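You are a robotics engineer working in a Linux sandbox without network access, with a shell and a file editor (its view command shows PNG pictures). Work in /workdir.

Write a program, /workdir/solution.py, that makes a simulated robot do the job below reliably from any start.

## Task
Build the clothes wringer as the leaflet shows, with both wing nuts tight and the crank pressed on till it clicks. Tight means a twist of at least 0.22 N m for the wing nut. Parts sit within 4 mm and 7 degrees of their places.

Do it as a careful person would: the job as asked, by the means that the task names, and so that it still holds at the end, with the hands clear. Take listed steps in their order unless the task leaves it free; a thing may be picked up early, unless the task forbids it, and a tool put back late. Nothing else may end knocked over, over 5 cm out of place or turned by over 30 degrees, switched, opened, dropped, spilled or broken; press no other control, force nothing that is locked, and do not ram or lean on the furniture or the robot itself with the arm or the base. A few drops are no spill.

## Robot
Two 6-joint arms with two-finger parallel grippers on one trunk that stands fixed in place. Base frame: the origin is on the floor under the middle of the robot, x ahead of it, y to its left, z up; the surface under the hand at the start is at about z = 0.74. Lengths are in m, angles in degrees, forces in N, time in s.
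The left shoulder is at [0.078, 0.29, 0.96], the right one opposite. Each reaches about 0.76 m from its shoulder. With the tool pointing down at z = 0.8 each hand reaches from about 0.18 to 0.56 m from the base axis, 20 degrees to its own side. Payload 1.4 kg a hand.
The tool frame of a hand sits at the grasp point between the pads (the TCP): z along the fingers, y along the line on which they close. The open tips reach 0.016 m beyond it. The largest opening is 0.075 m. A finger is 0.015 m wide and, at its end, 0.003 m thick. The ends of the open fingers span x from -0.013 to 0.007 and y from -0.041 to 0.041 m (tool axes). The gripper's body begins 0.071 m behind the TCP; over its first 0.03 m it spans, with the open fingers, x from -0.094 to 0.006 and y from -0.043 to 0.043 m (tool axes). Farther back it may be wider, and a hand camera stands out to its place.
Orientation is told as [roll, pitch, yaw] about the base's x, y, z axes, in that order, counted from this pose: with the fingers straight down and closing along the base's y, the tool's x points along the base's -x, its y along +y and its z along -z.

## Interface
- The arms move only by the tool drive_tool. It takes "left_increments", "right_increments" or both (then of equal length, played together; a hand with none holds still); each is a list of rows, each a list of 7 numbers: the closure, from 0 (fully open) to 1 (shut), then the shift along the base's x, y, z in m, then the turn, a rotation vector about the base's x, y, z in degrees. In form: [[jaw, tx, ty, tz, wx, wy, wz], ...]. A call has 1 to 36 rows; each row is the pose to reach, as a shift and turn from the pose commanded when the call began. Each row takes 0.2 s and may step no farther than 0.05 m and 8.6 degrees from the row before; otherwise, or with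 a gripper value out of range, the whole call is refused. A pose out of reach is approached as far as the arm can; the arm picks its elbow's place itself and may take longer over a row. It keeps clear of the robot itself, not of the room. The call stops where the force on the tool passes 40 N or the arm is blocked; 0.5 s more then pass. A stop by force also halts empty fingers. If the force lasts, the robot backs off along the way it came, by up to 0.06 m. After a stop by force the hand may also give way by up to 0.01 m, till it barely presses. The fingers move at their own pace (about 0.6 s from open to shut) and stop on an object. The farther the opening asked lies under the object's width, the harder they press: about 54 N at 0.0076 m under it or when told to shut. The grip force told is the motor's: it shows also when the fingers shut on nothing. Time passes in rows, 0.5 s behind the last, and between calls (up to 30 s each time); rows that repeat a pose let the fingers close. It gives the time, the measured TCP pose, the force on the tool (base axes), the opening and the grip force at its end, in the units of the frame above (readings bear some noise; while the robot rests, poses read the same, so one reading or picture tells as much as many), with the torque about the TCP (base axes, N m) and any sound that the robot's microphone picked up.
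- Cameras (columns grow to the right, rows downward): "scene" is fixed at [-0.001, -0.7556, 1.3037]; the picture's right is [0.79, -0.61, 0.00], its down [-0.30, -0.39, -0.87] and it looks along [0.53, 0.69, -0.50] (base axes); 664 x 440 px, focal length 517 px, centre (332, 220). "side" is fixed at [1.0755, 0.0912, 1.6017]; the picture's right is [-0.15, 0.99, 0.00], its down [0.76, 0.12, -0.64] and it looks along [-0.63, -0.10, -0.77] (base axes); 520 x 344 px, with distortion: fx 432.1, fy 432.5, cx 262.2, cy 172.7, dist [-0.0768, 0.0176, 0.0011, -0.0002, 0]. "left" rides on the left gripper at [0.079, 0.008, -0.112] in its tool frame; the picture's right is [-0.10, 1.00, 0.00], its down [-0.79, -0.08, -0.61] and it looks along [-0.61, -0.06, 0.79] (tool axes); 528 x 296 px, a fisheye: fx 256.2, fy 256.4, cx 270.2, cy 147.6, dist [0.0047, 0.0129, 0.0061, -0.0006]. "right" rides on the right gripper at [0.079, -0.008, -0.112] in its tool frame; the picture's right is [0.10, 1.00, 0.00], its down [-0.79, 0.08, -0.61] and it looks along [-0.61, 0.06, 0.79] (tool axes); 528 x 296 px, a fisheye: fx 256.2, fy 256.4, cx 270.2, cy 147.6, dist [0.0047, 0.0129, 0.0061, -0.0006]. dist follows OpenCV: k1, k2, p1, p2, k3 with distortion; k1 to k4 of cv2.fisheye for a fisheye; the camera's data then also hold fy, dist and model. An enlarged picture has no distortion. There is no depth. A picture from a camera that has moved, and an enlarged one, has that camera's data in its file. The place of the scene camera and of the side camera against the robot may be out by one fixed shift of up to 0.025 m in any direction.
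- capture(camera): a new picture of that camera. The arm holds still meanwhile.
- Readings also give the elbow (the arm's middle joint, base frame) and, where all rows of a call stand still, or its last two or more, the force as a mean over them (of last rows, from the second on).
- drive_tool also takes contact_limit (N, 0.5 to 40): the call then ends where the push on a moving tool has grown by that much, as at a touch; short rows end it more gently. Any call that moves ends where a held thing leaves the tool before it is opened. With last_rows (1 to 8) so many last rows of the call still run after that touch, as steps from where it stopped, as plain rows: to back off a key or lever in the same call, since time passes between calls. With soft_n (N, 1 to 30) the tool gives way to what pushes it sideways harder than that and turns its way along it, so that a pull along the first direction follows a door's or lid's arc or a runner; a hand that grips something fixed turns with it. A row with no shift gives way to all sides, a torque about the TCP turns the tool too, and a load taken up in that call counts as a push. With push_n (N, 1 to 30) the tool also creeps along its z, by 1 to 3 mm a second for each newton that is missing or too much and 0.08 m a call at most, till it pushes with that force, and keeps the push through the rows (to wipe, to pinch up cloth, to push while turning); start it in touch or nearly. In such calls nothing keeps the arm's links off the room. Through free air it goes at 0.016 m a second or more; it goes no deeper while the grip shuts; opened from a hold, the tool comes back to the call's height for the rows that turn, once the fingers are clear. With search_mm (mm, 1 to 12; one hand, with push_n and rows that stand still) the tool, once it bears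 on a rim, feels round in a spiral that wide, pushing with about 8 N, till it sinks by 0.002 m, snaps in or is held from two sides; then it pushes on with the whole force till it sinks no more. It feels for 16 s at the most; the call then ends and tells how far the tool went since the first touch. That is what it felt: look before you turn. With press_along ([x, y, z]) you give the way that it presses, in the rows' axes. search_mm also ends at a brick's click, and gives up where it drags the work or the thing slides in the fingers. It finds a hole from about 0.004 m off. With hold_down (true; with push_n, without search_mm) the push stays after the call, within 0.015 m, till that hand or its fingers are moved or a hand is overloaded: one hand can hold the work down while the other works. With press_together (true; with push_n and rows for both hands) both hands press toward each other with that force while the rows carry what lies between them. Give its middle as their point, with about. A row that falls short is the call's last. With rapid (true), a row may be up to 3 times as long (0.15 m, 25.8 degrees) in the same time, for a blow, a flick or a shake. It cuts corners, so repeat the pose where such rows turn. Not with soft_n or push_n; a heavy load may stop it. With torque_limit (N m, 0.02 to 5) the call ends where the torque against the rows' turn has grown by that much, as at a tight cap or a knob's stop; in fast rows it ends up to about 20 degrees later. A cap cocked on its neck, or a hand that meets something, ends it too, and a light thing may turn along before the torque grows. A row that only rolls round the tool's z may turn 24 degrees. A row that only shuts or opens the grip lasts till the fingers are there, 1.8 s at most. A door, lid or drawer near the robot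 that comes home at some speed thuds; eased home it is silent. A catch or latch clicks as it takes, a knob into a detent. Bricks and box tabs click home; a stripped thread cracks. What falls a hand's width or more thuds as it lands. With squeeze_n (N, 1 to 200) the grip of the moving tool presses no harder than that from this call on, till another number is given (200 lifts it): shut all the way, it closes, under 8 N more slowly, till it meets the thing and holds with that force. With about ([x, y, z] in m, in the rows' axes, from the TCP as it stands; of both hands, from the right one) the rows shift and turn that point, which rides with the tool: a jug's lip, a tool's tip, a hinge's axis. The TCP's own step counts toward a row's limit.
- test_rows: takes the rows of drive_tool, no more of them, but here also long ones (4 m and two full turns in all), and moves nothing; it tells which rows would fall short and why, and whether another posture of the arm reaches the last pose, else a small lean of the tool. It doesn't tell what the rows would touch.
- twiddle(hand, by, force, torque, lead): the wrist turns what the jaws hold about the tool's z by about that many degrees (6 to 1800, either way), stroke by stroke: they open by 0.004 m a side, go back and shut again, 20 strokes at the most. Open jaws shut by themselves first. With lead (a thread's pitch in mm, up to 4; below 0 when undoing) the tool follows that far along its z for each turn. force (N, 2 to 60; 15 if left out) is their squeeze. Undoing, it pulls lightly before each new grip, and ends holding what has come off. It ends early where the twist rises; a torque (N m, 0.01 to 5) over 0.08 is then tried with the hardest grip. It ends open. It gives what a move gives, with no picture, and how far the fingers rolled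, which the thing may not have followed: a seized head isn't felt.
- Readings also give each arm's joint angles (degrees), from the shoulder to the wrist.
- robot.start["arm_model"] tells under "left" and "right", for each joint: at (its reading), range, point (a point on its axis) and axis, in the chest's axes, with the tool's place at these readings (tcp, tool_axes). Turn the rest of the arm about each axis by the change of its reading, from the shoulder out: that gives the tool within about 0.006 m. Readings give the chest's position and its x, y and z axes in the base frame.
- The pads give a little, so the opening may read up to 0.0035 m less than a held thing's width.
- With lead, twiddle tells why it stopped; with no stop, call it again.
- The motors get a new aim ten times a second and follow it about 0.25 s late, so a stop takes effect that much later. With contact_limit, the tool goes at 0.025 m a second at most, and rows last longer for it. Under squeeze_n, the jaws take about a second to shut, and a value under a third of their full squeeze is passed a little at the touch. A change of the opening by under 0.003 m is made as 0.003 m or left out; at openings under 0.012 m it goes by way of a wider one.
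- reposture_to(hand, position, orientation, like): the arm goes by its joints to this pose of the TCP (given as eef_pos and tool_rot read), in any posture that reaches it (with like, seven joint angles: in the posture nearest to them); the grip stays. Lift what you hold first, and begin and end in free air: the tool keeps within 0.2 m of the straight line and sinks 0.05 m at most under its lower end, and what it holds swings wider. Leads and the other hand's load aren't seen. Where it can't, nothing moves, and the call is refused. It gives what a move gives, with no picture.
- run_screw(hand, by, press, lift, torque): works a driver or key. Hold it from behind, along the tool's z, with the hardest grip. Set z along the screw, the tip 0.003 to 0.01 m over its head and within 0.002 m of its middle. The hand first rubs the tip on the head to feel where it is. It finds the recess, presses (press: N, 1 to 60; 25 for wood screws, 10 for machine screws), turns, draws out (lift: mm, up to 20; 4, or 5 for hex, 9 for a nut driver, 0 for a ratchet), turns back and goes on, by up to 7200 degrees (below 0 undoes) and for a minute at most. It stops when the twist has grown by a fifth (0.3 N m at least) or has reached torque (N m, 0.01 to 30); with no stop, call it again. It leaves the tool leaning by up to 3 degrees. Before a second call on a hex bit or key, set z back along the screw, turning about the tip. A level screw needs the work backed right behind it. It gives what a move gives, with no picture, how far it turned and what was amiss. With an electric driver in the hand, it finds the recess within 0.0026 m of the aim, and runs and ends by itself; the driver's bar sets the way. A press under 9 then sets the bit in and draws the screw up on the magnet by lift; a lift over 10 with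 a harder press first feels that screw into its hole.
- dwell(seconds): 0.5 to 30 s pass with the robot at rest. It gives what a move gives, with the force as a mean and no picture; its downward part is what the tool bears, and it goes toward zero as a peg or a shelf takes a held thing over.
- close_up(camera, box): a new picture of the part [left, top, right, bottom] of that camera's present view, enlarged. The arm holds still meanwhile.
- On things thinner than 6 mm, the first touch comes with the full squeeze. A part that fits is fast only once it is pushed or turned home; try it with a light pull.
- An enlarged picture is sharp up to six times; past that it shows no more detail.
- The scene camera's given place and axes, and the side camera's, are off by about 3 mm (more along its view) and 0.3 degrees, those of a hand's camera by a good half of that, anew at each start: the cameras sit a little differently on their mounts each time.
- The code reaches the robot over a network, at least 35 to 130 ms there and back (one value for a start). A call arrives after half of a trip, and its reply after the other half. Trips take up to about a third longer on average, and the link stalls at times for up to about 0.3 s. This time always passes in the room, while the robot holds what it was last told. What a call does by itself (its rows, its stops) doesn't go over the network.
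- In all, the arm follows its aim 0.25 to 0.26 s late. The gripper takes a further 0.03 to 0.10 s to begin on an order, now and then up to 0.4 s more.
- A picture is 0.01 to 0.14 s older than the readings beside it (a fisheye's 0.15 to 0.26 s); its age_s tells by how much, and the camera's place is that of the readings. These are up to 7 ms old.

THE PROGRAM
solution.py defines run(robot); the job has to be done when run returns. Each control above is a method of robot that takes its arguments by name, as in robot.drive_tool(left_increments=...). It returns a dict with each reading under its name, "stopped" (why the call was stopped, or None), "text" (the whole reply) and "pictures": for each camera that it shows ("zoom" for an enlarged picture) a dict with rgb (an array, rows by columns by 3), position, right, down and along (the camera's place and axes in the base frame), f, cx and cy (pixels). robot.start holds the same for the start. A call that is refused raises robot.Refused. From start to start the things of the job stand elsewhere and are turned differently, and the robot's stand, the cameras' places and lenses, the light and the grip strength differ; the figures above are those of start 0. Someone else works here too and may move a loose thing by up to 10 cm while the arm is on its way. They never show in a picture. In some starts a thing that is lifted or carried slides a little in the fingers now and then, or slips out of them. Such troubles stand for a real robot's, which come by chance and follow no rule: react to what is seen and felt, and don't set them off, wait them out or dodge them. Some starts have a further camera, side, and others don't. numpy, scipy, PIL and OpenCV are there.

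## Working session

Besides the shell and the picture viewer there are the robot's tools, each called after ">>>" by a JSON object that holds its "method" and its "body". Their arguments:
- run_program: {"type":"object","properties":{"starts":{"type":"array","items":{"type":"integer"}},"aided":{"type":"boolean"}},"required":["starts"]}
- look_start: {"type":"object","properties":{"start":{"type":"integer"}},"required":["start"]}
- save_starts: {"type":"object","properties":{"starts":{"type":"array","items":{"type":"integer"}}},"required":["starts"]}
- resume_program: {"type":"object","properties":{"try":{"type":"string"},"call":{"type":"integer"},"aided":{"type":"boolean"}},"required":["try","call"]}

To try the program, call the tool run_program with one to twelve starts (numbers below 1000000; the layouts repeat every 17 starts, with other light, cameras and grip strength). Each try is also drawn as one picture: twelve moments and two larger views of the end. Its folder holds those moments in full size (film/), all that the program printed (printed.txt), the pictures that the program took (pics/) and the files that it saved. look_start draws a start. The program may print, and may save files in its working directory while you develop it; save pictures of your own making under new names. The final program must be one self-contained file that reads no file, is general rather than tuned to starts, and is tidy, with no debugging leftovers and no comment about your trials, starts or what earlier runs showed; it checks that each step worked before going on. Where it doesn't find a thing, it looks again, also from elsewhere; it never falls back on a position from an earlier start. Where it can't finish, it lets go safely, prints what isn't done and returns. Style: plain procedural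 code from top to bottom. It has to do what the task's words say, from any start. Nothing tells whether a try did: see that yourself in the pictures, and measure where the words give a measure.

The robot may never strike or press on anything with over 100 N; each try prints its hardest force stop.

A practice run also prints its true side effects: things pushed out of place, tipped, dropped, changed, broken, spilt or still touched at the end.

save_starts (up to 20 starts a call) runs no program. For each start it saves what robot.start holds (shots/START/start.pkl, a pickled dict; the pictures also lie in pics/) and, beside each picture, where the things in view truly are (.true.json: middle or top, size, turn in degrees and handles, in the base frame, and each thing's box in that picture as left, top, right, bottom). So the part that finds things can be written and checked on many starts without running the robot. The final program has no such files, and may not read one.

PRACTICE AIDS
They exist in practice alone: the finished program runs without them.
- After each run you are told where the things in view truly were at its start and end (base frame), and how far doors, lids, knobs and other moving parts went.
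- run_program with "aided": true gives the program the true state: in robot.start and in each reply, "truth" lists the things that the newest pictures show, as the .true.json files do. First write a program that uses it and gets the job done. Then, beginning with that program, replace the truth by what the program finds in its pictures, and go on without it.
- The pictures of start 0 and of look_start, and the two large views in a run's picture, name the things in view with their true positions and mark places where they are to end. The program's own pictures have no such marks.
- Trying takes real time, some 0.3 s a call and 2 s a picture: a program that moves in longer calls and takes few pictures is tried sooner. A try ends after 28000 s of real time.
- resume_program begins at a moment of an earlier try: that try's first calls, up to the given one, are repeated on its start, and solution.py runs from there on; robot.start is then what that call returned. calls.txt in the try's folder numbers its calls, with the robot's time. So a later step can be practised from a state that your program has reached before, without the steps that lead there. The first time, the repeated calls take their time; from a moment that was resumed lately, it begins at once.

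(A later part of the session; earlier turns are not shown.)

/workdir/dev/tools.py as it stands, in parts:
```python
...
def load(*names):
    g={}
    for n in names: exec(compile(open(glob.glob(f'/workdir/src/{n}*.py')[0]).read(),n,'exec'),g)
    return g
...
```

```bash
cd /workdir && cat src/40_arms.py src/95_job.py src/80_seats.py
```

```text
# ---------------------------------------------------------------- the arms and what is known of the cell

cell = SimpleNamespace()

OPENING = 0.075
TOOL_DOWN = np.diag([-1.0, 1.0, -1.0])
LINKS = ((0, 0, 0), (0.02, 0, 0), (0, 0, 0.264), (0, 0, 0.2524), (0, 0, 0.0738), (0, 0, 0.1665))
AXES = (Z, Y, Y, Y, -X, Z)
TCP_ASIDE = 0.044
JOINT_LOW = np.array([-120, -85, 4, -74, -82, -118])
JOINT_HIGH = np.array([120, 115, 158, 101, 82, 118])
LAG = np.array([0.28, 0.75, 0.45, 0.25, 0.48, 0.38])
PLAY = 0.15
STIFFNESS = np.radians([80, 80, 80, 10, 10, 10])
HAND_WEIGHT = 0.4
MIDDLING = np.array([0, 25, 80, 45, 0, 0])


def link_poses(arm, joints):
    """The poses of the arm's foot and its six links, for one posture or many; the last is the tool's."""
    poses = [pose(arm.foot + 0 * joints[..., :3])]
    for link, axis, angle in zip(LINKS, AXES, joints.T):
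        poses.append(poses[-1] @ pose(link, rot(axis, angle)))
    return poses[:-1] + [poses[-1] @ pose(TCP_ASIDE * X)]


def tool_at(arm, joints):
    return link_poses(arm, joints)[-1]


def joints_for(arm, tools):
    """The joint angles for one or many tool poses; out of reach, the elbow's angle is negative."""
    x, z = tools[..., :3, 0], tools[..., :3, 2]
    centre = tools[..., :3, 3] - TCP_ASIDE * x - LINKS[5][2] * z - arm.foot
    heading = np.arctan2(centre[..., 1], centre[..., 0])
    out = np.stack([np.cos(heading), np.sin(heading), 0 * heading], -1)
    swing = np.arcsin((z * np.cross(Z, out)).sum(-1).clip(-1, 1))
    pitch = np.arctan2((z * out).sum(-1), z[..., 2]) % (2 * np.pi)
    reach = (centre * out).sum(-1) - LINKS[1][0] - LINKS[4][2] * np.sin(pitch)
    height = centre[..., 2] - LINKS[4][2] * np.cos(pitch)
    upper, fore = LINKS[2][2], LINKS[3][2]
    bend = (reach ** 2 + height ** 2 - upper ** 2 - fore ** 2) / (2 * upper * fore)
    elbow = np.where(bend < 1, np.arccos(bend.clip(-1, 1)), 1 - bend)
    shoulder = np.arctan2(reach, height) - np.arctan2(fore * np.sin(elbow), upper + fore * np.cos(elbow))
    unrolled = np.cos(pitch)[..., None] * out - np.sin(pitch)[..., None] * Z
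    roll = np.arctan2((x * np.cross(z, unrolled)).sum(-1), (x * unrolled).sum(-1))
    return np.degrees(np.stack([heading, shoulder, elbow, pitch - shoulder - elbow, swing, roll], -1))


def leeway(joints):
    """Degrees to the nearest joint limit; near a stretched elbow they count less."""
    room = np.minimum(joints - JOINT_LOW, JOINT_HIGH - joints)
    return np.minimum(room.min(-1), (joints[..., 2] - 14) / 2)


def tool_pose(position, tilt=0, yaw=0, roll=0):
    """A tool pose that points down, rolled about itself, tilted away from the robot and then turned."""
    return pose(position, rot(Z, yaw) @ rot(Y, -tilt) @ rot(Z, roll) @ TOOL_DOWN)


def take_readings(reply):
    cell.sounds += reply['text'].partition('heard:')[2].partition('\n')[0]
    for arm in cell.arms:
        angles = Rotation.from_euler('xyz', reply[arm.name + '_tool_rot'], degrees=True)
        arm.reading = pose(reply[arm.name + '_eef_pos'], angles.as_matrix() @ TOOL_DOWN)
        arm.joints = joints_for(arm, arm.reading)
        arm.width = reply[arm.name + '_gripper_width']
        arm.force = np.array(reply[arm.name + '_wrist_force'])
        arm.torque = np.array(reply[arm.name + '_torque'])


def other_arm(arm):
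    return cell.arms[arm is cell.arms[0]]


# The motors' readings miss the true poses. A Kalman filter learns a small twist of every link of both arms
# from the pictures. It also holds the errors of the frame's pose and of the subject, the part in work.

ARM_ERRORS = 59
FRAME_ERRORS = slice(2 * ARM_ERRORS, 2 * ARM_ERRORS + 6)
SUBJECT_ERRORS = slice(2 * ARM_ERRORS + 6, 2 * ARM_ERRORS + 12)
LOCAL_DOUBT = np.r_[[1.2 * MM] * 3, [np.radians(0.25)] * 3]


def arm_doubts():
    """The sizes expected of the links' twists, of the joints' sag and play and of what these leave unexplained."""
    twists = [np.r_[[2 * MM] * 3, np.radians((0.5 if link < 4 else 1.5) + 1.5 * np.abs(axis))]
              for link, axis in enumerate((0 * Z, *AXES))]
    return np.r_[np.concatenate(twists), np.radians([0.2, 0.2, 0.5, 0.5, 0.5] + [PLAY] * 6), LOCAL_DOUBT]


def carried(place, point):
    """Turns a twist in the axes of a pose into the shift of a point and the turn, in base axes."""
    axes = place[..., :3, :3]
    return np.block([[axes, np.cross(axes, (point - place[..., :3, 3])[..., None], axis=-2)], [0 * axes, axes]])


def error_effects(arm, joints, point):
    """How each of the arm's errors shifts a point that rides with the tool, and turns the tool."""
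    links = link_poses(arm, joints)
    effects = [carried(link, point) for link in links]
    origins = np.array([link[..., :3, 3] for link in links])
    hinges = np.stack([effect[..., 3:] @ axis for effect, axis in zip(effects[1:], AXES)], -1)
    masses = ((1.4, origins[2:4].mean(0)), (1.0, origins[3:5].mean(0)), (1.2, origins[5:].mean(0)))
    for joint in range(1, 6):
        load = sum(mass * np.cross(centre - origins[joint + 1], -9.8 * Z) for mass, centre in masses[min(joint - 1, 2):])
        effects.append(hinges[..., [joint]] * (load * hinges[..., 3:, joint]).sum(-1)[..., None, None])
    return np.concatenate(effects + [hinges * arm.play, carried(pose(origins[6]), point)], -1)


def true_pose(arm, reading=None):
    reading = arm.reading if reading is None else reading
    error = error_effects(arm, joints_for(arm, reading), reading[..., :3, 3]) @ cell.errors[arm.errors]
    return moved(reading, error[..., :3], np.degrees(error[..., 3:]))


def reading_for(arm, true):
    reading = true
    for _ in range(4):
        reading = moved(reading, *difference(true, true_pose(arm, reading)))
    return reading


def postures_for(arm, trues):
    """The joint angles for many true poses, roughly: the arm's errors are taken for mere offsets of its joints."""
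    return joints_for(arm, trues) + MIDDLING - joints_for(arm, true_pose(arm, tool_at(arm, MIDDLING)))


def age_errors():
    """The unexplained part of an arm's error fades as the arm leaves the posture where it was seen."""
    for arm in cell.arms:
        kept = np.exp(-np.linalg.norm(arm.joints - arm.seen_joints) / 100 - 0.02)
        local = np.arange(arm.errors.stop - 6, arm.errors.stop)
        cell.errors[local] *= kept
        cell.doubt[local] *= kept
        cell.doubt[:, local] *= kept
        cell.doubt[local, local] += (1 - kept ** 2) * LOCAL_DOUBT ** 2
        arm.seen_joints = arm.joints


def set_doubt(errors, spread):
    cell.doubt[errors] = cell.doubt[:, errors] = 0
    cell.doubt[errors, errors] = spread


def make_thing(kind, place, holder=None):
    """A part's pose is kept relative to its holder: an arm, the frame, or none for a loose part.

    Home is where it last lay, borne the weight (N) with which it hangs on a hand.
    """
    return SimpleNamespace(kind=kind, model=FRAME if kind == 'frame' else MODELS[kind], pose=place, holder=holder,
                           home=place, borne=0.0, spins=np.zeros(len(COILS)))


def place_of(thing):
    if thing.holder is None:
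        return thing.pose
    return (cell.frame.pose if thing.holder is cell.frame else true_pose(thing.holder)) @ thing.pose


def hand_over(thing, holder):
    """Keeps the thing where it is, but relative to another holder."""
    place = place_of(thing)
    thing.pose, thing.holder = np.eye(4), holder
    thing.pose = inverse(place_of(thing)) @ place


def held_by(holder):
    return [thing for thing in cell.things if thing.holder is holder]


def bodies_of(things):
    return [(thing.model, place_of(thing)) for thing in things]


def gripper(width):
    return [(FINGERS[side], pose(side * width / 2 * Y)) for side in (1, -1)] + [(HAND, np.eye(4)), (CAMERA, np.eye(4))]


def arm_bodies(arm, tool=None, width=None):
    """The gripper, the wrist and the forearm, as they are or as they would be at a true pose."""
    links = link_poses(arm, arm.joints if tool is None else postures_for(arm, tool))
    tool, width = (true_pose(arm), arm.width) if tool is None else (tool, width)
    return [(model, tool @ offset) for model, offset in gripper(width)] + [(WRIST, links[4]), (FOREARM, links[3])]


def set_up(robot):
    cell.robot, cell.mishaps = robot, (RuntimeError, ValueError, IndexError, robot.Refused)
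    cell.arms = [SimpleNamespace(name=name, side=side, foot=np.array([0.06, 0.3 * side, 0]) + robot.start['chest position'],
                                 errors=slice(number * ARM_ERRORS, (number + 1) * ARM_ERRORS), sag=np.zeros(6),
                                 play=np.zeros(6), thrusts=[], tried=[])
                 for number, (name, side) in enumerate((('left', 1), ('right', -1)))]
    cell.sounds = ''
    take_readings(robot.start)
    for arm in cell.arms:
        arm.lens = robot.start['pictures'][arm.name]
        arm.mount = inverse(arm.reading) @ make_view(arm.lens).pose
        arm.command = arm.sent = arm.reading
        arm.opening, arm.seen_joints = min(arm.width, OPENING), arm.joints
    cell.doubt = np.diag(np.r_[arm_doubts(), arm_doubts(), np.zeros(12)] ** 2)
    cell.errors = np.zeros(len(cell.doubt))
    cell.frame, cell.subject, cell.things, cell.fixtures = None, None, [], [(STAND, np.eye(4))]
    cell.table, cell.last_seen = 0.74, {}


# ---------------------------------------------------------------- the job

MOST_TROUBLES = 7
MOST_STEPS = 30


def held_things():
    return [thing for arm in cell.arms for thing in held_by(arm)]


def look_for(seat):
    """Searches the table for a missing part. If it isn't there, it may be in its seat after all, which is checked next."""
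    search(seat.kind)
    if lacking(seat.kind):
        seat.part, seat.troubles = make_thing(seat.kind, seat.goal, cell.frame), seat.troubles + 3
        cell.things.append(seat.part)
        raise RuntimeError(f'a {seat.kind} is missing')


def advance(seat):
    """Takes the next step toward filling a seat."""
    if seat.part is not None:
        if seat.kind == 'wing nut':
            tighten(seat)
        if seat.kind == 'crank':
            press_crank(seat)
        seat.done = True
    elif held_things():
        carry_on(held_things()[0], seat)
    elif lacking(seat.kind):
        look_for(seat)
    else:
        if seat.kind == 'crank':
            find_shaft(seat)
        loose = [thing for thing in held_by(None) if thing.kind == seat.kind]
        on_frame = [thing for thing in loose if middle_of(thing)[2] > cell.table + 0.06]
        pick_up(*choose_pick(on_frame or loose, seat))


def recover(seat):
    """After a trouble, finds out how things stand. A part that keeps giving trouble is laid down, to be taken anew."""
    for arm in cell.arms:
        relax(arm)
        for thing in held_by(arm):
            check_hold(arm, thing)
            if seat.troubles % 3 == 0:
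                put_away(arm, thing)
        if not held_by(arm) and room_along(arm, [arm.joints])[0] < 0.01:
            let_go(arm, arm.width)
    regain_frame()
    if seat.part is not None:
        check_seat(seat, [])


def fill(seat):
    """Fills a seat step by step, and goes on from where things are if a step goes wrong."""
    step = advance
    for arm in cell.arms:
        arm.tried = []
    for _ in range(MOST_STEPS):
        try:
            step(seat)
            step = advance
        except cell.mishaps as trouble:
            print(f'{seat.kind}: {trouble}')
            seat.troubles, step = seat.troubles + 1, recover
        if seat.done or seat.troubles > MOST_TROUBLES:
            break
    if not seat.done:
        raise RuntimeError(f'the {seat.kind} could not be fitted')


def clear_hand(arm):
    relax(arm)
    for thing in held_by(arm):
        put_away(arm, thing)
    park(arm)


def run(robot):
    set_up(robot)
    cell.seats = leaflet_seats()
    try:
        find_frame()
        survey()
        for seat in cell.seats:
            fill(seat)
    except cell.mishaps as trouble:
        print(f'Giving up: {trouble}')
    for arm in cell.arms:
        try:
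            clear_hand(arm)
        except cell.mishaps as trouble:
            print(f'The {arm.name} hand is not clear: {trouble}')
    undone = [seat.kind for seat in cell.seats if not seat.done]
    print('Not done: ' + ', '.join(undone) if undone else 'The wringer is built.')


# ---------------------------------------------------------------- where the parts belong, in the frame's axes

def make_seat(kind, point, mouth, heights, cost=0.0, way=-Z, sites=((0, 0, 0),), aim=(1.2, 0.5)):
    """A part's place, given in mm. Coming along the way, the part meets its guides at the mouth's distance from there.

    It may be let go at the heights, each mm of which has a cost; a release is (lean, cost, height). The sites are the points of the part that
    have to be brought within the aim, across and along the rollers.
    """
    releases = [(np.eye(4), cost * height, height * MM) for height in heights]
    place = pose(np.array(point) * MM)
    return SimpleNamespace(kind=kind, place=place, goal=place.copy(), mouth=mouth * MM, way=way, releases=releases,
                           sites=np.array(sites) * MM, aim=np.array(aim) * MM, part=None, done=False, troubles=0, eyes=[])


def pan_seat():
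    seat = make_seat('drip pan', (0, 0, 12.5), 5, (1,), sites=((-50, 95, 0), (-50, -95, 0)), aim=(1.8, 1.8))
    seat.releases += [(about(pose(-0.05 * X), turn(Y, -lean)), lean / 10, MM) for lean in (10, 20, 30)]
    return seat


def board_seat(x):
    seat = make_seat('feed board', (x, 0, 97), 14.5, (1, 4, 7, 9), 0.2, sites=((0, 126, 0), (0, -126, 0)), aim=(1, 1))
    seat.releases += [(turn(Y, side * lean), cost, 9 * MM) for side in (1, -1) for lean, cost in ((6, 3.2), (12, 6))]
    return seat


def leaflet_seats():
    """The seats in the order of the leaflet's steps."""
    ends = (126, -126)
    holes = [(0, y, 0) for y in ends]
    return [
        pan_seat(),
        *(make_seat('bottom bearing', (0, y, 70), 115, range(17, 100, 10), 0.05) for y in ends),
        make_seat('grey roller', (0, 0, 89.2), 108, (1,), sites=holes, aim=(3, 1.5)),
        *(make_seat('tall bearing', (0, y, 90), 95, range(1, 72, 10), 0.05) for y in ends),
        make_seat('cream roller', (0, 0, 134.2), 63, (1,), sites=holes, aim=(3, 1.5)),
        *(make_seat('pinned bearing', (0, y, 135), 50, (12, 18, 24, 30, 36), 0.05) for y in ends),
        *(make_seat('spring', (0, y, 153), 14, (2, 5, 8, 10), 0.2, aim=(1, 1)) for y in ends),
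        make_seat('bridge', (0, 0, 185), 21, (1, 5, 9), 0.2, sites=((-20.7, 126, 0), (20.7, -126, 0)), aim=(0.7, 0.7)),
        *(make_seat('wing nut', (-20.7 * np.sign(y), y, 198), 8, (3.5,), aim=(0.7, 0.7)) for y in ends),
        board_seat(56.5),
        board_seat(-56.5),
        make_seat('crank', (0, -168, 89.2), 23, (6,), way=Y, sites=((0, 18, 0),), aim=(0.8, 0.8)),
    ]
```

```bash
cd /workdir; ls -la dev | wc -l; ls dev | tr '\n' ' '; echo; ls -la runs/046_start60 runs/046_start56 runs/047_start45 | head -40; for d in runs/04*; do echo $d $(ls $d | tr '\n' ' ') $(ls $d/st 2>/dev/null | wc -l); done; grep -n MARGIN src/*.py; df -h /workdir | tail -1
```

```text
76
arm_err.py arm_fit.py armerr.pkl build.py cal_big.py cal_board.py cal_frame.py cal_frame2.py cal_pan.py cal_small.py cal_spring.py cal_spring2.py dims.py dims2.py dry.sh e1.py e2.py e3.py e4.py e5.py ex.py fake.py fake2.py fing.py fing2.py fk.py frameP.pkl hook.py hook2.py kin.py kin_.py lg.sh ov.py play.py se.py sheet.py sl.py src_046 ss.py st.py stat.py sub.py sv.py t1.py t10.py t11.py t12.py t13.py t14.py t15.py t16.py t17.py t18.py t19.py t2.py t20.py t3.py t4.py t5.py t6.py t7.py t8.py t9.py tools.py tri.py x1.py x2.py x3.py x4.py x5.py x6.py x7.py x8.py 
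runs/046_start56:
total 36
drwxr-xr-x  4 agent agent  4096 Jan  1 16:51 .
drwxr-xr-x 81 agent agent  4096 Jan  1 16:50 ..
drwxr-xr-x  2 agent agent 16384 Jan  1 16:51 ov
drwxr-xr-x  2 agent agent 12288 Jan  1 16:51 st

runs/046_start60:
total 24
drwxr-xr-x  4 agent agent  4096 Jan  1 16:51 .
drwxr-xr-x 81 agent agent  4096 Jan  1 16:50 ..
drwxr-xr-x  2 agent agent 12288 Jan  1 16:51 ov
drwxr-xr-x  2 agent agent  4096 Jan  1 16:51 st

runs/047_start45:
total 16
drwxr-xr-x  4 agent agent 4096 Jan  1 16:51 .
drwxr-xr-x 81 agent agent 4096 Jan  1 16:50 ..
drwxr-xr-x  2 agent agent 4096 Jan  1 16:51 ov
drwxr-xr-x  2 agent agent 4096 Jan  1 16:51 st
runs/040_start2 calls.txt data.pkl film.png out.txt printed.txt sag.txt solution.py 0
runs/041_start17 calls.txt film.png out.txt ov printed.txt sag.txt solution.py st 297
runs/041_start18 calls.txt film.png out.txt ov printed.txt sag.txt solution.py st 96
runs/041_start19 calls.txt film.png out.txt ov printed.txt sag.txt solution.py st 297
runs/041_start23 calls.txt film.png out.txt ov printed.txt sag.txt solution.py st 141
runs/041_start25 calls.txt film.png out.txt ov printed.txt sag.txt solution.py st 60
runs/041_start26 calls.txt film.png out.txt ov printed.txt sag.txt solution.py st 41
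runs/042_start34 calls.txt film.png out.txt ov printed.txt sag.txt solution.py st 201
runs/042_start35 calls.txt film.png out.txt ov printed.txt sag.txt solution.py st 307
runs/042_start36 calls.txt film.png out.txt ov printed.txt sag.txt solution.py st 778
runs/042_start37 calls.txt film.png out.txt ov printed.txt sag.txt solution.py st 618
runs/042_start38 calls.txt film.png out.txt ov printed.txt sag.txt solution.py st 282
runs/042_start39 calls.txt film.png out.txt ov printed.txt sag.txt solution.py st 89
runs/042_start40 calls.txt film.png out.txt ov printed.txt sag.txt solution.py st 305
runs/042_start41 calls.txt film.png out.txt ov printed.txt sag.txt solution.py st 694
runs/042_start42 calls.txt film.png out.txt ov printed.txt sag.txt solution.py st 300
runs/042_start43 calls.txt film.png out.txt ov printed.txt sag.txt solution.py st 280
runs/043_start34 calls.txt film.png out.txt ov printed.txt solution.py st 10
runs/044_start34 calls.txt film.png out.txt ov printed.txt sag.txt solution.py st 8
runs/045_start34 calls.txt film.png out.txt ov printed.txt solution.py st 2
runs/046_start44 ov st 0
runs/046_start45 ov st 0
runs/046_start46 ov st 0
runs/046_start47 ov st 0
runs/046_start48 ov st 0
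runs/046_start49 ov st 0
runs/046_start50 ov st 0
runs/046_start51 ov st 0
runs/046_start52 ov st 0
runs/046_start53 ov st 0
runs/046_start56 ov st 0
runs/046_start60 ov st 0
runs/047_start45 ov st 0
src/30_vision.py:5:MARGIN = 1.5 * MM
src/30_vision.py:40:    for nearer, margin in () if anywhere else ((0, -0.15 * MM), (8 * MM, MARGIN)):
/dev/vda        252G   11G   71G  13% /
```

```bash
cd /workdir && wc -l src/*.py | tail -1; ls -la --time-style=full-iso src solution.py | head -30; du -sh runs/* | sort -h | tail -30; du -sh shots ck v dev start0 2>/dev/null; ls
```

```text
  2714 total
-rw-r--r-- 1 agent agent 143067 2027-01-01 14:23:56.281464141 +0000 solution.py

src:
total 172
drwxr-xr-x  2 agent agent  4096 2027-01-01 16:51:34.391382047 +0000 .
drwxr-xr-x 10 agent agent  4096 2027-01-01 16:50:06.935378850 +0000 ..
-rw-r--r--  1 agent agent  9438 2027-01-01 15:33:04.481086901 +0000 10_geometry.py
-rw-r--r--  1 agent agent  8444 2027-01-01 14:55:51.829682212 +0000 20_models.py
-rw-r--r--  1 agent agent 11321 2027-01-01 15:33:04.481769440 +0000 30_vision.py
-rw-r--r--  1 agent agent  9248 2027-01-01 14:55:51.829139942 +0000 40_arms.py
-rw-r--r--  1 agent agent 12888 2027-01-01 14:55:51.829953412 +0000 50_motion.py
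-rw-r--r--  1 agent agent  9029 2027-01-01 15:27:49.902090716 +0000 60_sight.py
-rw-r--r--  1 agent agent 13817 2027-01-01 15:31:20.516480926 +0000 65_search.py
-rw-r--r--  1 agent agent  6631 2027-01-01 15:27:49.902547626 +0000 70_survey.py
-rw-r--r--  1 agent agent 16970 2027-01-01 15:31:20.516093696 +0000 75_grips.py
-rw-r--r--  1 agent agent  2544 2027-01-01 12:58:15.303894311 +0000 80_seats.py
-rw-r--r--  1 agent agent 10401 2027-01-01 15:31:51.340299914 +0000 85_handling.py
-rw-r--r--  1 agent agent  4481 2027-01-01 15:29:07.728477463 +0000 88_nuts.py
-rw-r--r--  1 agent agent  3729 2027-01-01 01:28:01.733641006 +0000 89_crank.py
-rw-r--r--  1 agent agent 12045 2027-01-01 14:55:51.830637971 +0000 90_fitting.py
-rw-r--r--  1 agent agent  3031 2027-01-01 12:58:15.304113780 +0000 95_job.py
36M	runs/041_start26
37M	runs/011_start0
41M	runs/019_start0
41M	runs/029_start0
48M	runs/021_start0
49M	runs/036_start0
54M	runs/018_start0
61M	runs/037_start0
63M	runs/041_start25
90M	runs/042_start39
98M	runs/041_start18
114M	runs/023_start0
114M	runs/035_start0
120M	runs/024_start0
134M	runs/033_start0
143M	runs/041_start23
205M	runs/042_start34
231M	runs/038_start9
238M	runs/038_start2
302M	runs/041_start19
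362M	runs/042_start43
366M	runs/042_start38
390M	runs/041_start17
393M	runs/042_start35
395M	runs/042_start42
396M	runs/042_start40
633M	runs/038_start4
874M	runs/042_start37
1.2G	runs/042_start41
1.4G	runs/042_start36
60M	shots
1.1M	ck
27M	v
392K	dev
1.4M	start0
ck
dev
pics
runs
shots
solution.py
src
start0
v
```

```bash
cd /workdir && cat dev/build.py dev/hook.py dev/dry.sh dev/lg.sh; wc -l dev/hook2.py dev/fake.py dev/tools.py
```

```text
import sys,glob
# usage: build.py final | [experiment.py] [resume-checkpoint]
src=''.join(open(f).read() for f in sorted(glob.glob('/workdir/src/*.py')))
args=sys.argv[1:]
if args!=['final']:
    src+=open('/workdir/dev/hook.py').read()+open('/workdir/dev/hook2.py').read()
    ck=[a for a in args if ':' in a];R=None
    if ck:
        run,n=ck[0].split(':');R=glob.glob('/workdir/runs/%s*/st/*%04d.pkl'%(run,int(n)));R=sorted(R)[-1];print(R)
    src+=f'RESUME={R!r}\n'
    for a in args:
        if a.endswith('.py'): src+=open('/workdir/dev/'+a).read()
compile(src,'solution.py','exec');open('/workdir/solution.py','w').write(src)


# ================= DEV HOOK (not part of the final program)
import sys, os, pickle, time, io, json, traceback
np.set_printoptions(suppress=True, precision=2, linewidth=200)
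DEV = SimpleNamespace(calls=0, t=0.0, n=0, pending=None, truth={}, t0=time.time(), quiet=False)
_NAMED = {id(m): k for k, m in {**MODELS, 'FRAME': FRAME, 'HAND': HAND, 'CAMERA': CAMERA, 'STAND': STAND, 'WRIST': WRIST, 'FOREARM': FOREARM, 'LEAFLET': LEAFLET, 'F1': FINGERS[1], 'F-1': FINGERS[-1]}.items()}
_BYNAME = {**MODELS, 'FRAME': FRAME, 'HAND': HAND, 'CAMERA': CAMERA, 'STAND': STAND, 'WRIST': WRIST, 'FOREARM': FOREARM, 'LEAFLET': LEAFLET, 'F1': FINGERS[1], 'F-1': FINGERS[-1]}
class _P(pickle.Pickler):
    def persistent_id(self, o):
        if o is vars(cell).get('mishaps'): return 'none'
        if isinstance(o, Proxy): return 'robot'
        if isinstance(o, np.ndarray) and o.ndim == 3 and o.dtype == np.float32: return 'none'
        if isinstance(o, np.ndarray) and o.shape == (296, 528, 3): return 'lens'
        return _NAMED.get(id(o))
class _U(pickle.Unpickler):
    def persistent_load(self, k): return np.zeros((296, 528, 3), np.uint8) if k == 'lens' else _BYNAME.get(k)
def dump(o, f):
    with open(f, 'wb') as h: _P(h).dump(o)
def undump(f): return _U(open(f, 'rb')).load()
def restore(f):
    d = undump(f); vars(cell).clear(); vars(cell).update(d['cell']); vars(cell).pop('mishaps', None)
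    for a in cell.arms: vars(a).setdefault('tried', []); vars(a).setdefault('thrusts', []); vars(a).setdefault('sent', a.command)
    for t in cell.things: vars(t).setdefault('borne', 0.0); vars(t).setdefault('home', t.pose); vars(t).setdefault('spins', np.zeros(12)); vars(t).setdefault('as_taken', t.pose)
    vars(cell).setdefault('sounds', ''); vars(cell).setdefault('mishaps', (RuntimeError, ValueError, IndexError))
    if not isinstance(vars(cell).get('last_seen'), dict): cell.last_seen = {}
    for v in d.get('views', []):
        v.tones = cv2.GaussianBlur(np.log(v.rgb.astype(np.float32) + 25), (0, 0), 0.7); v.responses = {}
    return d
def fresh_seats():
    old = cell.seats; cell.seats = leaflet_seats()
    for a, b in zip(old, cell.seats): vars(b).update({k: v for k, v in vars(a).items() if k in ('part', 'done', 'goal', 'height', 'aside')})
def log(*a): print(f'[{DEV.calls} {DEV.t:.0f}s]', *a)
def mm(v): return np.round(np.asarray(v) * 1e3, 1)
def rel(a, b):
    s, w = difference(a, b); return f'{mm(s)} {np.round(w, 1)}'
TIME_CAP = 2700
class TimeUp(Exception): pass
class Proxy:
    def __init__(s, r): s.r = r; s.start = r.start; s.Refused = r.Refused
    def __getattr__(s, name):
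        def f(**k):
            r = getattr(s.r, name)(**k); DEV.calls += 1; DEV.t = r.get('time_s', DEV.t); DEV.reply = r
            if DEV.t > TIME_CAP: raise TimeUp()
            if r.get('truth'): DEV.truth = r['truth']
            if r.get('stopped'): log('STOPPED', r['stopped'])
            for line in r.get('text', '').split('\n'):
                if any(w in line.lower() for w in ('sound', 'heard', 'click', 'thud', 'crack', 'out of reach')): log('SOUND', line[:200])
            return r
        return f
def draw(view, bodies, text=''):
    im = view.rgb[:, :, ::-1].copy()
    for k, (m, p) in enumerate(bodies):
        i = visible_edges(view, m, p, [b for j, b in enumerate(bodies) if j != k], most=700)
        for u, v in project(view, apply(p, m.points[i])): cv2.circle(im, (int(u * 16), int(v * 16)), 10, ((0, 255, 255), (255, 0, 255), (255, 255, 0), (0, 255, 0))[k % 4], -1, cv2.LINE_AA, 4)
    cv2.putText(im, text, (3, im.shape[0] - 6), 0, .5, (0, 0, 255), 1)
    return im
def flush_view():
    if DEV.pending is not None:
        n, view = DEV.pending; DEV.pending = None
        cv2.imwrite(f'ov/{n:04d}.jpg', draw(view, bodies_of(cell.things), f'{n} {view.arm.name}'), [1, 88])
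def _wrap(name, before=None, after=None):
    if name not in globals(): return
    f = globals()[name]
    def g(*a, **k):
        if before: before(*a, **k)
        r = f(*a, **k)
        if after: after(r, *a, **k)
        return r
    globals()[name] = g
def _snapped(view, *a, **k):
    DEV.pending = (DEV.calls, view); dump(dict(cell=vars(cell), views=[view]), f'st/{DEV.calls:04d}.pkl')
def _fitted(fit, view, thing, *a, **k):
    if not DEV.quiet: log(' fit', view.arm.name[0], thing.kind, f'{fit.score:.2f} n{fit.count:.0f} x{fit.twist @ fit.weight @ fit.twist:.0f} e{fit.evidence:.0f}' + ('' if fit.doubt is cell.doubt else ' BOLD'), mm(fit.twist[:3]), np.round(np.degrees(fit.twist[3:]), 1))
def checkpoint(tag):
    flush_view(); dump(dict(cell=vars(cell), calls=DEV.calls), f'st/ck{DEV.calls:04d}.pkl'); log('== CK', tag, f'wall {time.time() - DEV.t0:.0f} cpu {time.process_time():.0f}')
def hooks():
    _wrap('snap', lambda *a, **k: flush_view(), _snapped)
    _wrap('drive', lambda *a, **k: flush_view())
    _wrap('fit_in', None, _fitted)
    _wrap('settle', None, lambda r, arm, target, *a, **k: log(' settle', arm.name[0], rel(true_pose(arm), target)))
    if 'more_hooks' in globals(): more_hooks()
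_run = globals().get('run')
def run(robot):
    sys.stdout = open('out.txt', 'w', buffering=1); os.makedirs('ov', exist_ok=True); os.makedirs('st', exist_ok=True)
    hooks(); robot = Proxy(robot)
    try:
        if RESUME:
            d = restore(RESUME); cell.robot = robot; cell.mishaps += (robot.Refused,); fresh_seats(); DEV.calls = d.get('calls') or int(RESUME[-8:-4])
        globals().get('experiment', _run)(robot)
    except Exception:
        traceback.print_exc(file=sys.stdout)
    flush_view(); log('END', f'wall {time.time() - DEV.t0:.0f} cpu {time.process_time():.0f}')
#!/bin/bash
# dry.sh a b S1 S2 : dry runs of two layouts
export OMP_NUM_THREADS=1 OPENBLAS_NUM_THREADS=1; a=$1; b=$2; shift; shift
for s in "$@"; do python3 -u /workdir/dev/fake.py $s $a $b > /tmp/f$s.txt 2>&1 & done; wait
for s in "$@"; do echo "--- $s"; grep -v -E " M | settle|took|ended|sits|push|==" /tmp/f$s.txt | cut -c1-120 | sed -E 's/ +/ /g; s/\[ /[/g'; tail -1 /tmp/f$s.txt; done
#!/bin/bash
# lg.sh [run] [pattern to drop]
d=$(ls -d /workdir/runs/${1}* | tail -1); echo $d; grep -v -E '^\s+(~|\^|r = f|File "solution.py", line [0-9]+, in (g|run|experiment)$|globals)' $d/out.txt | grep -v -E "${2:-XXXX}" | sed -E 's/ +/ /g; s/\[ /[/g; s/ \]/]/g; s/File "solution.py", //'
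  38 dev/hook2.py
  37 dev/fake.py
  32 dev/tools.py
 107 total
```

```bash
cd /workdir && rm -rf runs/*/st runs/*/ov runs/*/pics runs/*/film runs/046_* runs/047_* && find runs -name '*.pkl' -size +1M -delete; du -sh runs . ; python3 - <<'E'
import pickle,glob,re
import numpy as np
s=pickle.load(open('/workdir/shots/0/start.pkl','rb'))
m=s['arm_model']['left']
print({k:(v if k!='joints' else [(j['range']) for j in v]) for k,v in m.items()} if isinstance(m,dict) else m)
# settle misses by their rank in a line-up
from collections import defaultdict
by=defaultdict(list)
for f in glob.glob('/workdir/runs/04[12]*/out.txt'):
    n=0
    for l in open(f):
        if ' settle ' in l:
            v=[float(x) for x in re.findall(r'-?\d+\.?\d*',l.split('settle')[1])][:3]
            by[min(n,4)].append(np.linalg.norm(v)); n+=1
        elif ' fit ' not in l: n=0
for k in sorted(by): print(k,len(by[k]),np.percentile(by[k],[50,90,97,99,100]).round(1))
E
```

```text
116M	runs
90M	.
{'at': [28.36, 10.81, 0.0, 90.37, 78.6, 89.52, 28.08], 'range': [[-148.0, 173.0], [-88.0, 118.0], [0.0, 0.0], [2.0, 175.0], [-88.0, 88.0], [2.0, 178.0], [-118.0, 118.0]], 'point': [[0.06, 0.3, -0.0409], [0.0776, 0.2905, 0.0], [0.0776, 0.2905, 0.0], [0.1211, 0.267, 0.2593], [0.3429, 0.1473, 0.2707], [0.3779, 0.1284, 0.1969], [0.3431, 0.1468, 0.1614]], 'axis': [[0.0, 0.0, -1.0], [0.475, 0.88, 0.0], [0.0, 0.0, 0.0], [0.475, 0.88, 0.0], [0.475, 0.88, 0.0], [0.88, -0.475, 0.0039], [0.0005, 0.0092, 1.0]], 'slides': [False, False, False, False, False, False, False], 'tcp': [0.2991, 0.1458, 0.0304], 'tool_axes': [[-1.0, 0.0048, 0.0005], [0.0048, 0.9999, -0.0092], [-0.0005, -0.0092, -1.0]]}
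0 425 [ 1.3  3.5  5.   8.  11.6]
```

```bash
cd /workdir && cat dev/hook2.py src/88_nuts.py src/89_crank.py
```

```text
def say(T):
    z=T[:3,2];return f'tilt{np.degrees(np.arccos(-z[2])):.0f} yaw{np.degrees(np.arctan2(z[1],z[0])):.0f}'
def inF(T): return mm(apply(inverse(cell.frame.pose),T if T.shape==(3,) else T[:3,3]))
def tilt_of(thing,seat):
    return np.round(min((difference(inverse(cell.frame.pose)@place_of(thing),seat.place@y)[1] for y in symmetries(thing.kind)),key=np.linalg.norm),1)
def vs_truth(thing):
    T=DEV.truth if isinstance(DEV.truth,list) else DEV.truth.get('things',[])
    C=[np.array(t['centre']) for t in T if t['name'].split()[-1]==thing.kind.split()[-1]];F=[np.array(t['centre']) for t in T if 'frame' in t['name']]
    if F: DEV.F=F[0]
    if not C or not hasattr(DEV,'F'): return ''
    m=middle_of(thing)-middle_of(cell.frame)+DEV.F;return 'err'+str(mm(min((m-c for c in C),key=np.linalg.norm)))
def more_hooks():
    _wrap('take',lambda arm,thing,grip:log('TAKE',arm.name[0],thing.kind,inF(middle_of(thing)),f'w{grip.widths[0]*1e3:.0f}',say(place_of(thing)@grip.poses[0]),mm(apply(grip.poses[0],PAD_SPOT))),
          lambda r,arm,thing,grip:log(' took',f'{arm.width*1e3:.1f}',vs_truth(thing),rel(inverse(thing.pose),grip.poses[0])) if r else log(' REPLAN'))
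    _wrap('set_down',lambda arm,thing,place:log('SETDOWN',inF(place),say(place@inverse(thing.pose))))
    _wrap('pass_on',lambda arm,thing,place,grip:log('PASS',mm(place[:3,3]),difference(place,np.eye(4))[1],say(place@inverse(thing.pose))))
    _wrap('insert',lambda arm,thing,seat:log('INSERT',arm.name[0],thing.kind,mm(seat.place[:3,3]),f'h{seat.height*1e3:.0f}',say(cell.frame.pose@seat.goal@inverse(thing.pose))),
          lambda r,arm,thing,seat,*a:log(' ended at',mm(thing.pose[:3,3]),difference(thing.pose,np.eye(4))[1]))
    _wrap('measure',None,lambda r,cams,thing,seat,level,*a:cams and log(' M',''.join(c.name[0] for c in cams),'' if thing.kind in r else 'UNSEEN','' if 'frame' in r else 'NOFRAME',f'L{level*1e3:.0f}',inF(place_of(thing)),tilt_of(thing,seat),'v',np.round([vagueness(seat,doubt_against_frame(thing,p)) for p in site_points(seat,level)],1),vs_truth(thing),'F',np.round(thing.holder.force) if thing.holder in cell.arms else ''))
    _wrap('survey',None,lambda r:(log('survey lacks',[k for k in SMALL_PARTS+LARGE_PARTS+('parts board',) if lacking(k)]),checkpoint('survey')))
    _wrap('fill',None,lambda r,seat:checkpoint(seat.kind))
    _wrap('swing',None,lambda r,arm,nut,h,**k:arm.opening==0 and log('  swing',round(h),round(heading_of(arm),1),mm(arm.width),arm.force,arm.torque))
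    _wrap('stroke',lambda arm,nut,end:log(' STROKE',mm(nut.pose[:3,3]),round(yaw_of(place_of(nut))),rel(true_pose(arm),swing_pose(nut,heading_of(arm))),round(heading_of(arm))))
    _wrap('sits',None,lambda r,seat,cams:log(' sits',r,mm(offsets(seat.part,seat,0)).tolist()))
    _wrap('push',None,lambda r,arm,f:log('  push',arm.name[0],np.round(np.linalg.norm(f)),inF(apply(true_pose(arm),FINGERTIPS)),arm.force))
    _wrap('touch',None,lambda r,arm,*a:log('TOUCH',arm.name[0],say(true_pose(arm)),inF(apply(true_pose(arm),FINGERTIPS))))
    _wrap('search',lambda k:lacking(k) and log('SEARCH',k))
    _wrap('rub',lambda arm,thing,seat,r:log(' RUB',mm(r)))
    _wrap('post_camera',None,lambda r,arm,*a:log(' post',arm.name[0],r,inF(eye_of(arm))))
    for name in ('recover','put_away','find_shaft'): _wrap(name,lambda *a,name=name:log(name.upper()))
    _wrap('drive',None,_driven)
    _wrap('route',None,lambda r,arm,goal,worst=0:r is None and worst>1000 and dump(dict(cell=vars(cell),goal=goal,arm=arm),('st' if os.path.isdir('st') else '/tmp')+f'/noway{DEV.calls:04d}.pkl'))
    _wrap('start_thread',None,lambda r,arm,*a:log(' caught',r,arm.force,arm.torque))
def _driven(r,arm,commands,*a,**k):
    if os.path.isdir('st') and not r:
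        caller=[f.name for f in traceback.extract_stack(limit=7) if f.name in('settle','follow')]
        if caller and len(commands)>2:
            with open('sag.txt','a') as h: print(caller[-1],arm.side,sum(t.borne for t in held_by(arm)),*np.round(np.r_[arm.joints,joints_for(arm,arm.command),arm.play,arm.sag],3),file=h)


# ---------------------------------------------------------------- turning the wing nuts
# The studs are out of reach for an upright hand, so a nearly level hand swings about them in quarter turns.
# It holds the nut by the wings' ends and along the wings by turns.

PITCH = MM
TIGHT = 0.37
SWING_OPENING = 0.052


def swing_pose(nut, heading):
    """The tool's pose for holding a nut on its stud, for one heading of the hand or many."""
    return pose(place_of(nut)[:3, 3], rot(Z, heading)) @ tool_pose((2 * MM, 0, 14.5 * MM), 70)


def heading_of(arm):
    along = true_pose(arm)[:3, 2]
    return np.degrees(np.arctan2(along[1], along[0]))


def swing_end(arm, nut):
    """The heading at which the strokes end, so that they lie in the middle of the hand's room."""
    headings = np.arange(-120, 121, 5)
    tools = swing_pose(nut, headings)
    free = reach_costs(arm, tools, [pose(0.03 * Z)]) < 1.5
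    free &= clearance(gripper(SWING_OPENING)[2:], tools, surroundings(arm), 0.02) > 0.012
    if free.sum() < 20:
        raise RuntimeError('there is no room to turn the wing nut')
    return max(headings[free].min(), headings[free].mean() - 50)


def swing(arm, nut, heading, **options):
    start = heading_of(arm)
    return work(arm, swing_pose(nut, np.linspace(start, heading, int(abs(heading - start) / 7.2) + 2))[1:], **options)


def look_at_nut(arm, nut, doubt):
    """Measures a nut on its stud, however its wings stand. Tells whether it is there."""
    def evidence(yaw):
        nut.pose = expected @ turn(Z, yaw)
        take_up(nut, doubt, (0.5, 0.5, 10))
        return fit_in(view, nut, cell.doubt).evidence

    view, expected = snap(arm, middle_of(nut), 0.045), nut.pose
    evidence(max(range(-90, 90, 30), key=evidence))
    seen = observe(view, nut, 0)
    observe(view, cell.frame, 6)
    return seen


def follow_nut(arm, seat, slide):
    """Measures a nut that is known to be on its stud, while the frame may have slid by so much under the hand."""
    nut = seat.part
    nut.pose = pose((*seat.place[:2, 3], nut.pose[2, 3]), rot(Z, yaw_of(nut.pose)))
    cell.doubt[FRAME_ERRORS, FRAME_ERRORS] += spread_of((slide, slide, 0), (0, 0, 100 * slide))
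    return look_at_nut(arm, nut, np.array([0.2, 0.2, 0.4]) * MM)


def stroke(arm, nut, end):
    """Grips the nut and turns it toward a heading, in small steps once it bears. Tells whether it got tight."""
    set_jaws(arm, 0)
    start, width, bearing = heading_of(arm), arm.width, False
    for _ in range(25):
        if bearing:
            stopped = swing(arm, nut, heading_of(arm) - 5)
        else:
            stopped = swing(arm, nut, end, torque_limit=0.25)
        twist = arm.torque[2] * (not stopped)
        bearing = stopped or twist > 0.15
        if twist > TIGHT or heading_of(arm) < end + 4 or arm.width < width - 1.2 * MM:
            break
    turned_by = heading_of(arm) - start
    nut.pose = shifted(nut.pose @ turn(Z, turned_by), turned_by / 360 * PITCH * Z)
    set_jaws(arm, SWING_OPENING)
    return twist > TIGHT


def tighten(seat):
    def next_heading():
        return end + 15 + (yaw_of(place_of(nut)) + 3 - end - 15) % 90

    nut, arm = seat.part, cell.arms[int(seat.place[1, 3] < 0)]
    park(other_arm(arm))
    set_jaws(arm, SWING_OPENING)
    end = swing_end(arm, nut)
    travel(arm, shifted(swing_pose(nut, next_heading()), 0.02 * Z))
    follow_nut(arm, seat, MM)
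    glide(arm, swing_pose(nut, next_heading()), pace=0.007)
    for _ in range(45):
        seen = follow_nut(arm, seat, MM) or follow_nut(arm, seat, 5 * MM)
        if abs(next_heading() - heading_of(arm)) > 3:
            swing(arm, nut, next_heading())
        if not seen or stroke(arm, nut, end):
            break
        swing(arm, nut, next_heading())
    else:
        seen = False
    tight = seen and nut.pose[2, 3] < seat.place[2, 3] + 2 * MM and follow_nut(arm, seat, 4 * MM)
    let_go(arm, SWING_OPENING)
    if not tight:
        raise RuntimeError('the wing nut is not tight')


def start_thread(arm, seat, tool):
    """Gives the held nut its first quarter turn. Tells whether it then withstands a light pull."""
    work(arm, [about(cell.frame.pose @ seat.place, turn(Z, -angle)) @ tool for angle in np.linspace(0, STROKE, 13)[1:]])
    height = arm.reading[2, 3]
    drive(arm, [shifted(arm.command, 0.01 * Z)] * 2, 0.004)
    caught = arm.reading[2, 3] < height + 3 * MM
    if caught:
        drive(arm, [shifted(arm.command, -0.008 * Z)], 0.004)
    return caught


# ---------------------------------------------------------------- pressing the crank on
# The right hand's shut fingertips push on the crank's hub while the left hand's hold the frame against them.

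FINGERTIPS = np.array([3, 0, 16]) * MM
HUB_BACK = -5.7 * MM * Y
CHEEK = np.array([0, 134.7, 50]) * MM


def find_shaft(seat):
    """Moves the crank's seat onto the grey roller's axis, which has some play in the frame."""
    arm, roller = cell.arms[1], next(thing for thing in cell.things if thing.kind == 'grey roller')
    park(other_arm(arm))
    roller.pose = pose(89.2 * MM * Z)
    take_up(roller, np.array([1.5, 2.5, 0.7]) * MM, (0.2, 0.01, 0.5))
    tip = in_frame(0, -0.155, 0.09)
    for leans, bearings in (((30, 40, 20), (260, 240, 220)), ((70, 60, 50), (220, 200, 240))):
        if look_from(arm, tip, 0.2, directions(leans, bearings)):
            view = snap(arm, tip, 0.06)
            observe(view, cell.frame, 6)
            observe(view, roller)
    seat.place[[0, 2], 3] = apply(roller.pose, -0.168 * Y)[[0, 2]]
    cell.sounds = ''


def push_pose(arm, point, force):
    """The tool pose, as nearly in line with the force as reach and room allow, with which to push on a point."""
    tools = np.array([tool_pose(point, tilt, yaw_of(cell.frame.pose) - arm.side * yaw, roll) @ pose(-FINGERTIPS)
                      for tilt in range(40, 91, 5) for yaw in range(30, 101, 5) for roll in range(-180, 180, 15)])
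    joints = postures_for(arm, tools)
    room = np.minimum.reduce([leeway(joints), leeway(joints + yielding(arm, joints, point, force)),
                              leeway(postures_for(arm, shifted(tools, -0.03 * unit(force))))])
    merits = 40 * tools[:, :3, 2] @ unit(force) - 30 / room.clip(0.1)
    for index in np.argsort(-merits)[:(room > 3).sum()]:
        if room_along(arm, postures_for(arm, shifted(tools[[index]], -0.015 * unit(force))), 0)[0] > 0.009:
            return tools[index]
    raise RuntimeError(f'the {arm.name} hand has no room to push')


def touch(arm, thing, spot, force):
    """Sets the shut fingertips on a spot of the frame or the subject, ready to push with up to that force."""
    def tool(away):
        return pose(apply(place_of(thing), spot) - away * unit(force), rotation) @ pose(-FINGERTIPS)

    set_jaws(arm, 0)
    rotation = push_pose(arm, apply(place_of(thing), spot), force)[:3, :3]
    travel(arm, tool(0.025))
    for away in (0.012, 0.007, 0.007, 0.007):
        view = snap(arm, apply(place_of(thing), spot), 0.07)
        seen = observe(view, cell.frame, 6)
        if not (seen if thing is cell.frame else observe(view, thing)):
            raise RuntimeError(f'the {thing.kind} is not seen before the fingertips')
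        if gap(true_pose(arm), tool(0.007))[0] < 2 * MM:
            break
        settle(arm, tool(away), unit(force), 0.006)
    work(arm, [tool(0)], 0.004)


def push(arm, force):
    arm.thrusts = [(FINGERTIPS, force)]
    return drive(arm, [arm.command] * 3, 0.008)


def clicked():
    return 'snap' in cell.sounds or 'click' in cell.sounds


def press_crank(seat):
    left, right = cell.arms
    way = cell.frame.pose[:3, 1]
    if not clicked():
        touch(left, cell.frame, CHEEK, -16 * way)
        take_up(seat.part, 1.5 * MM, 3)
        touch(right, seat.part, HUB_BACK, 30 * way)
        for arm, force in [(left, -6), (left, -12)] + [(right, force) for force in range(3, 34, 3)]:
            if push(arm, force * way) or clicked() or np.linalg.norm(arm.force) > 33:
                break
        for arm in (right, left):
            relax(arm)
            glide(arm, shifted(true_pose(arm), 0.03 * arm.side * way), pace=0.008)
    if not clicked():
        raise RuntimeError('the crank did not click')
```

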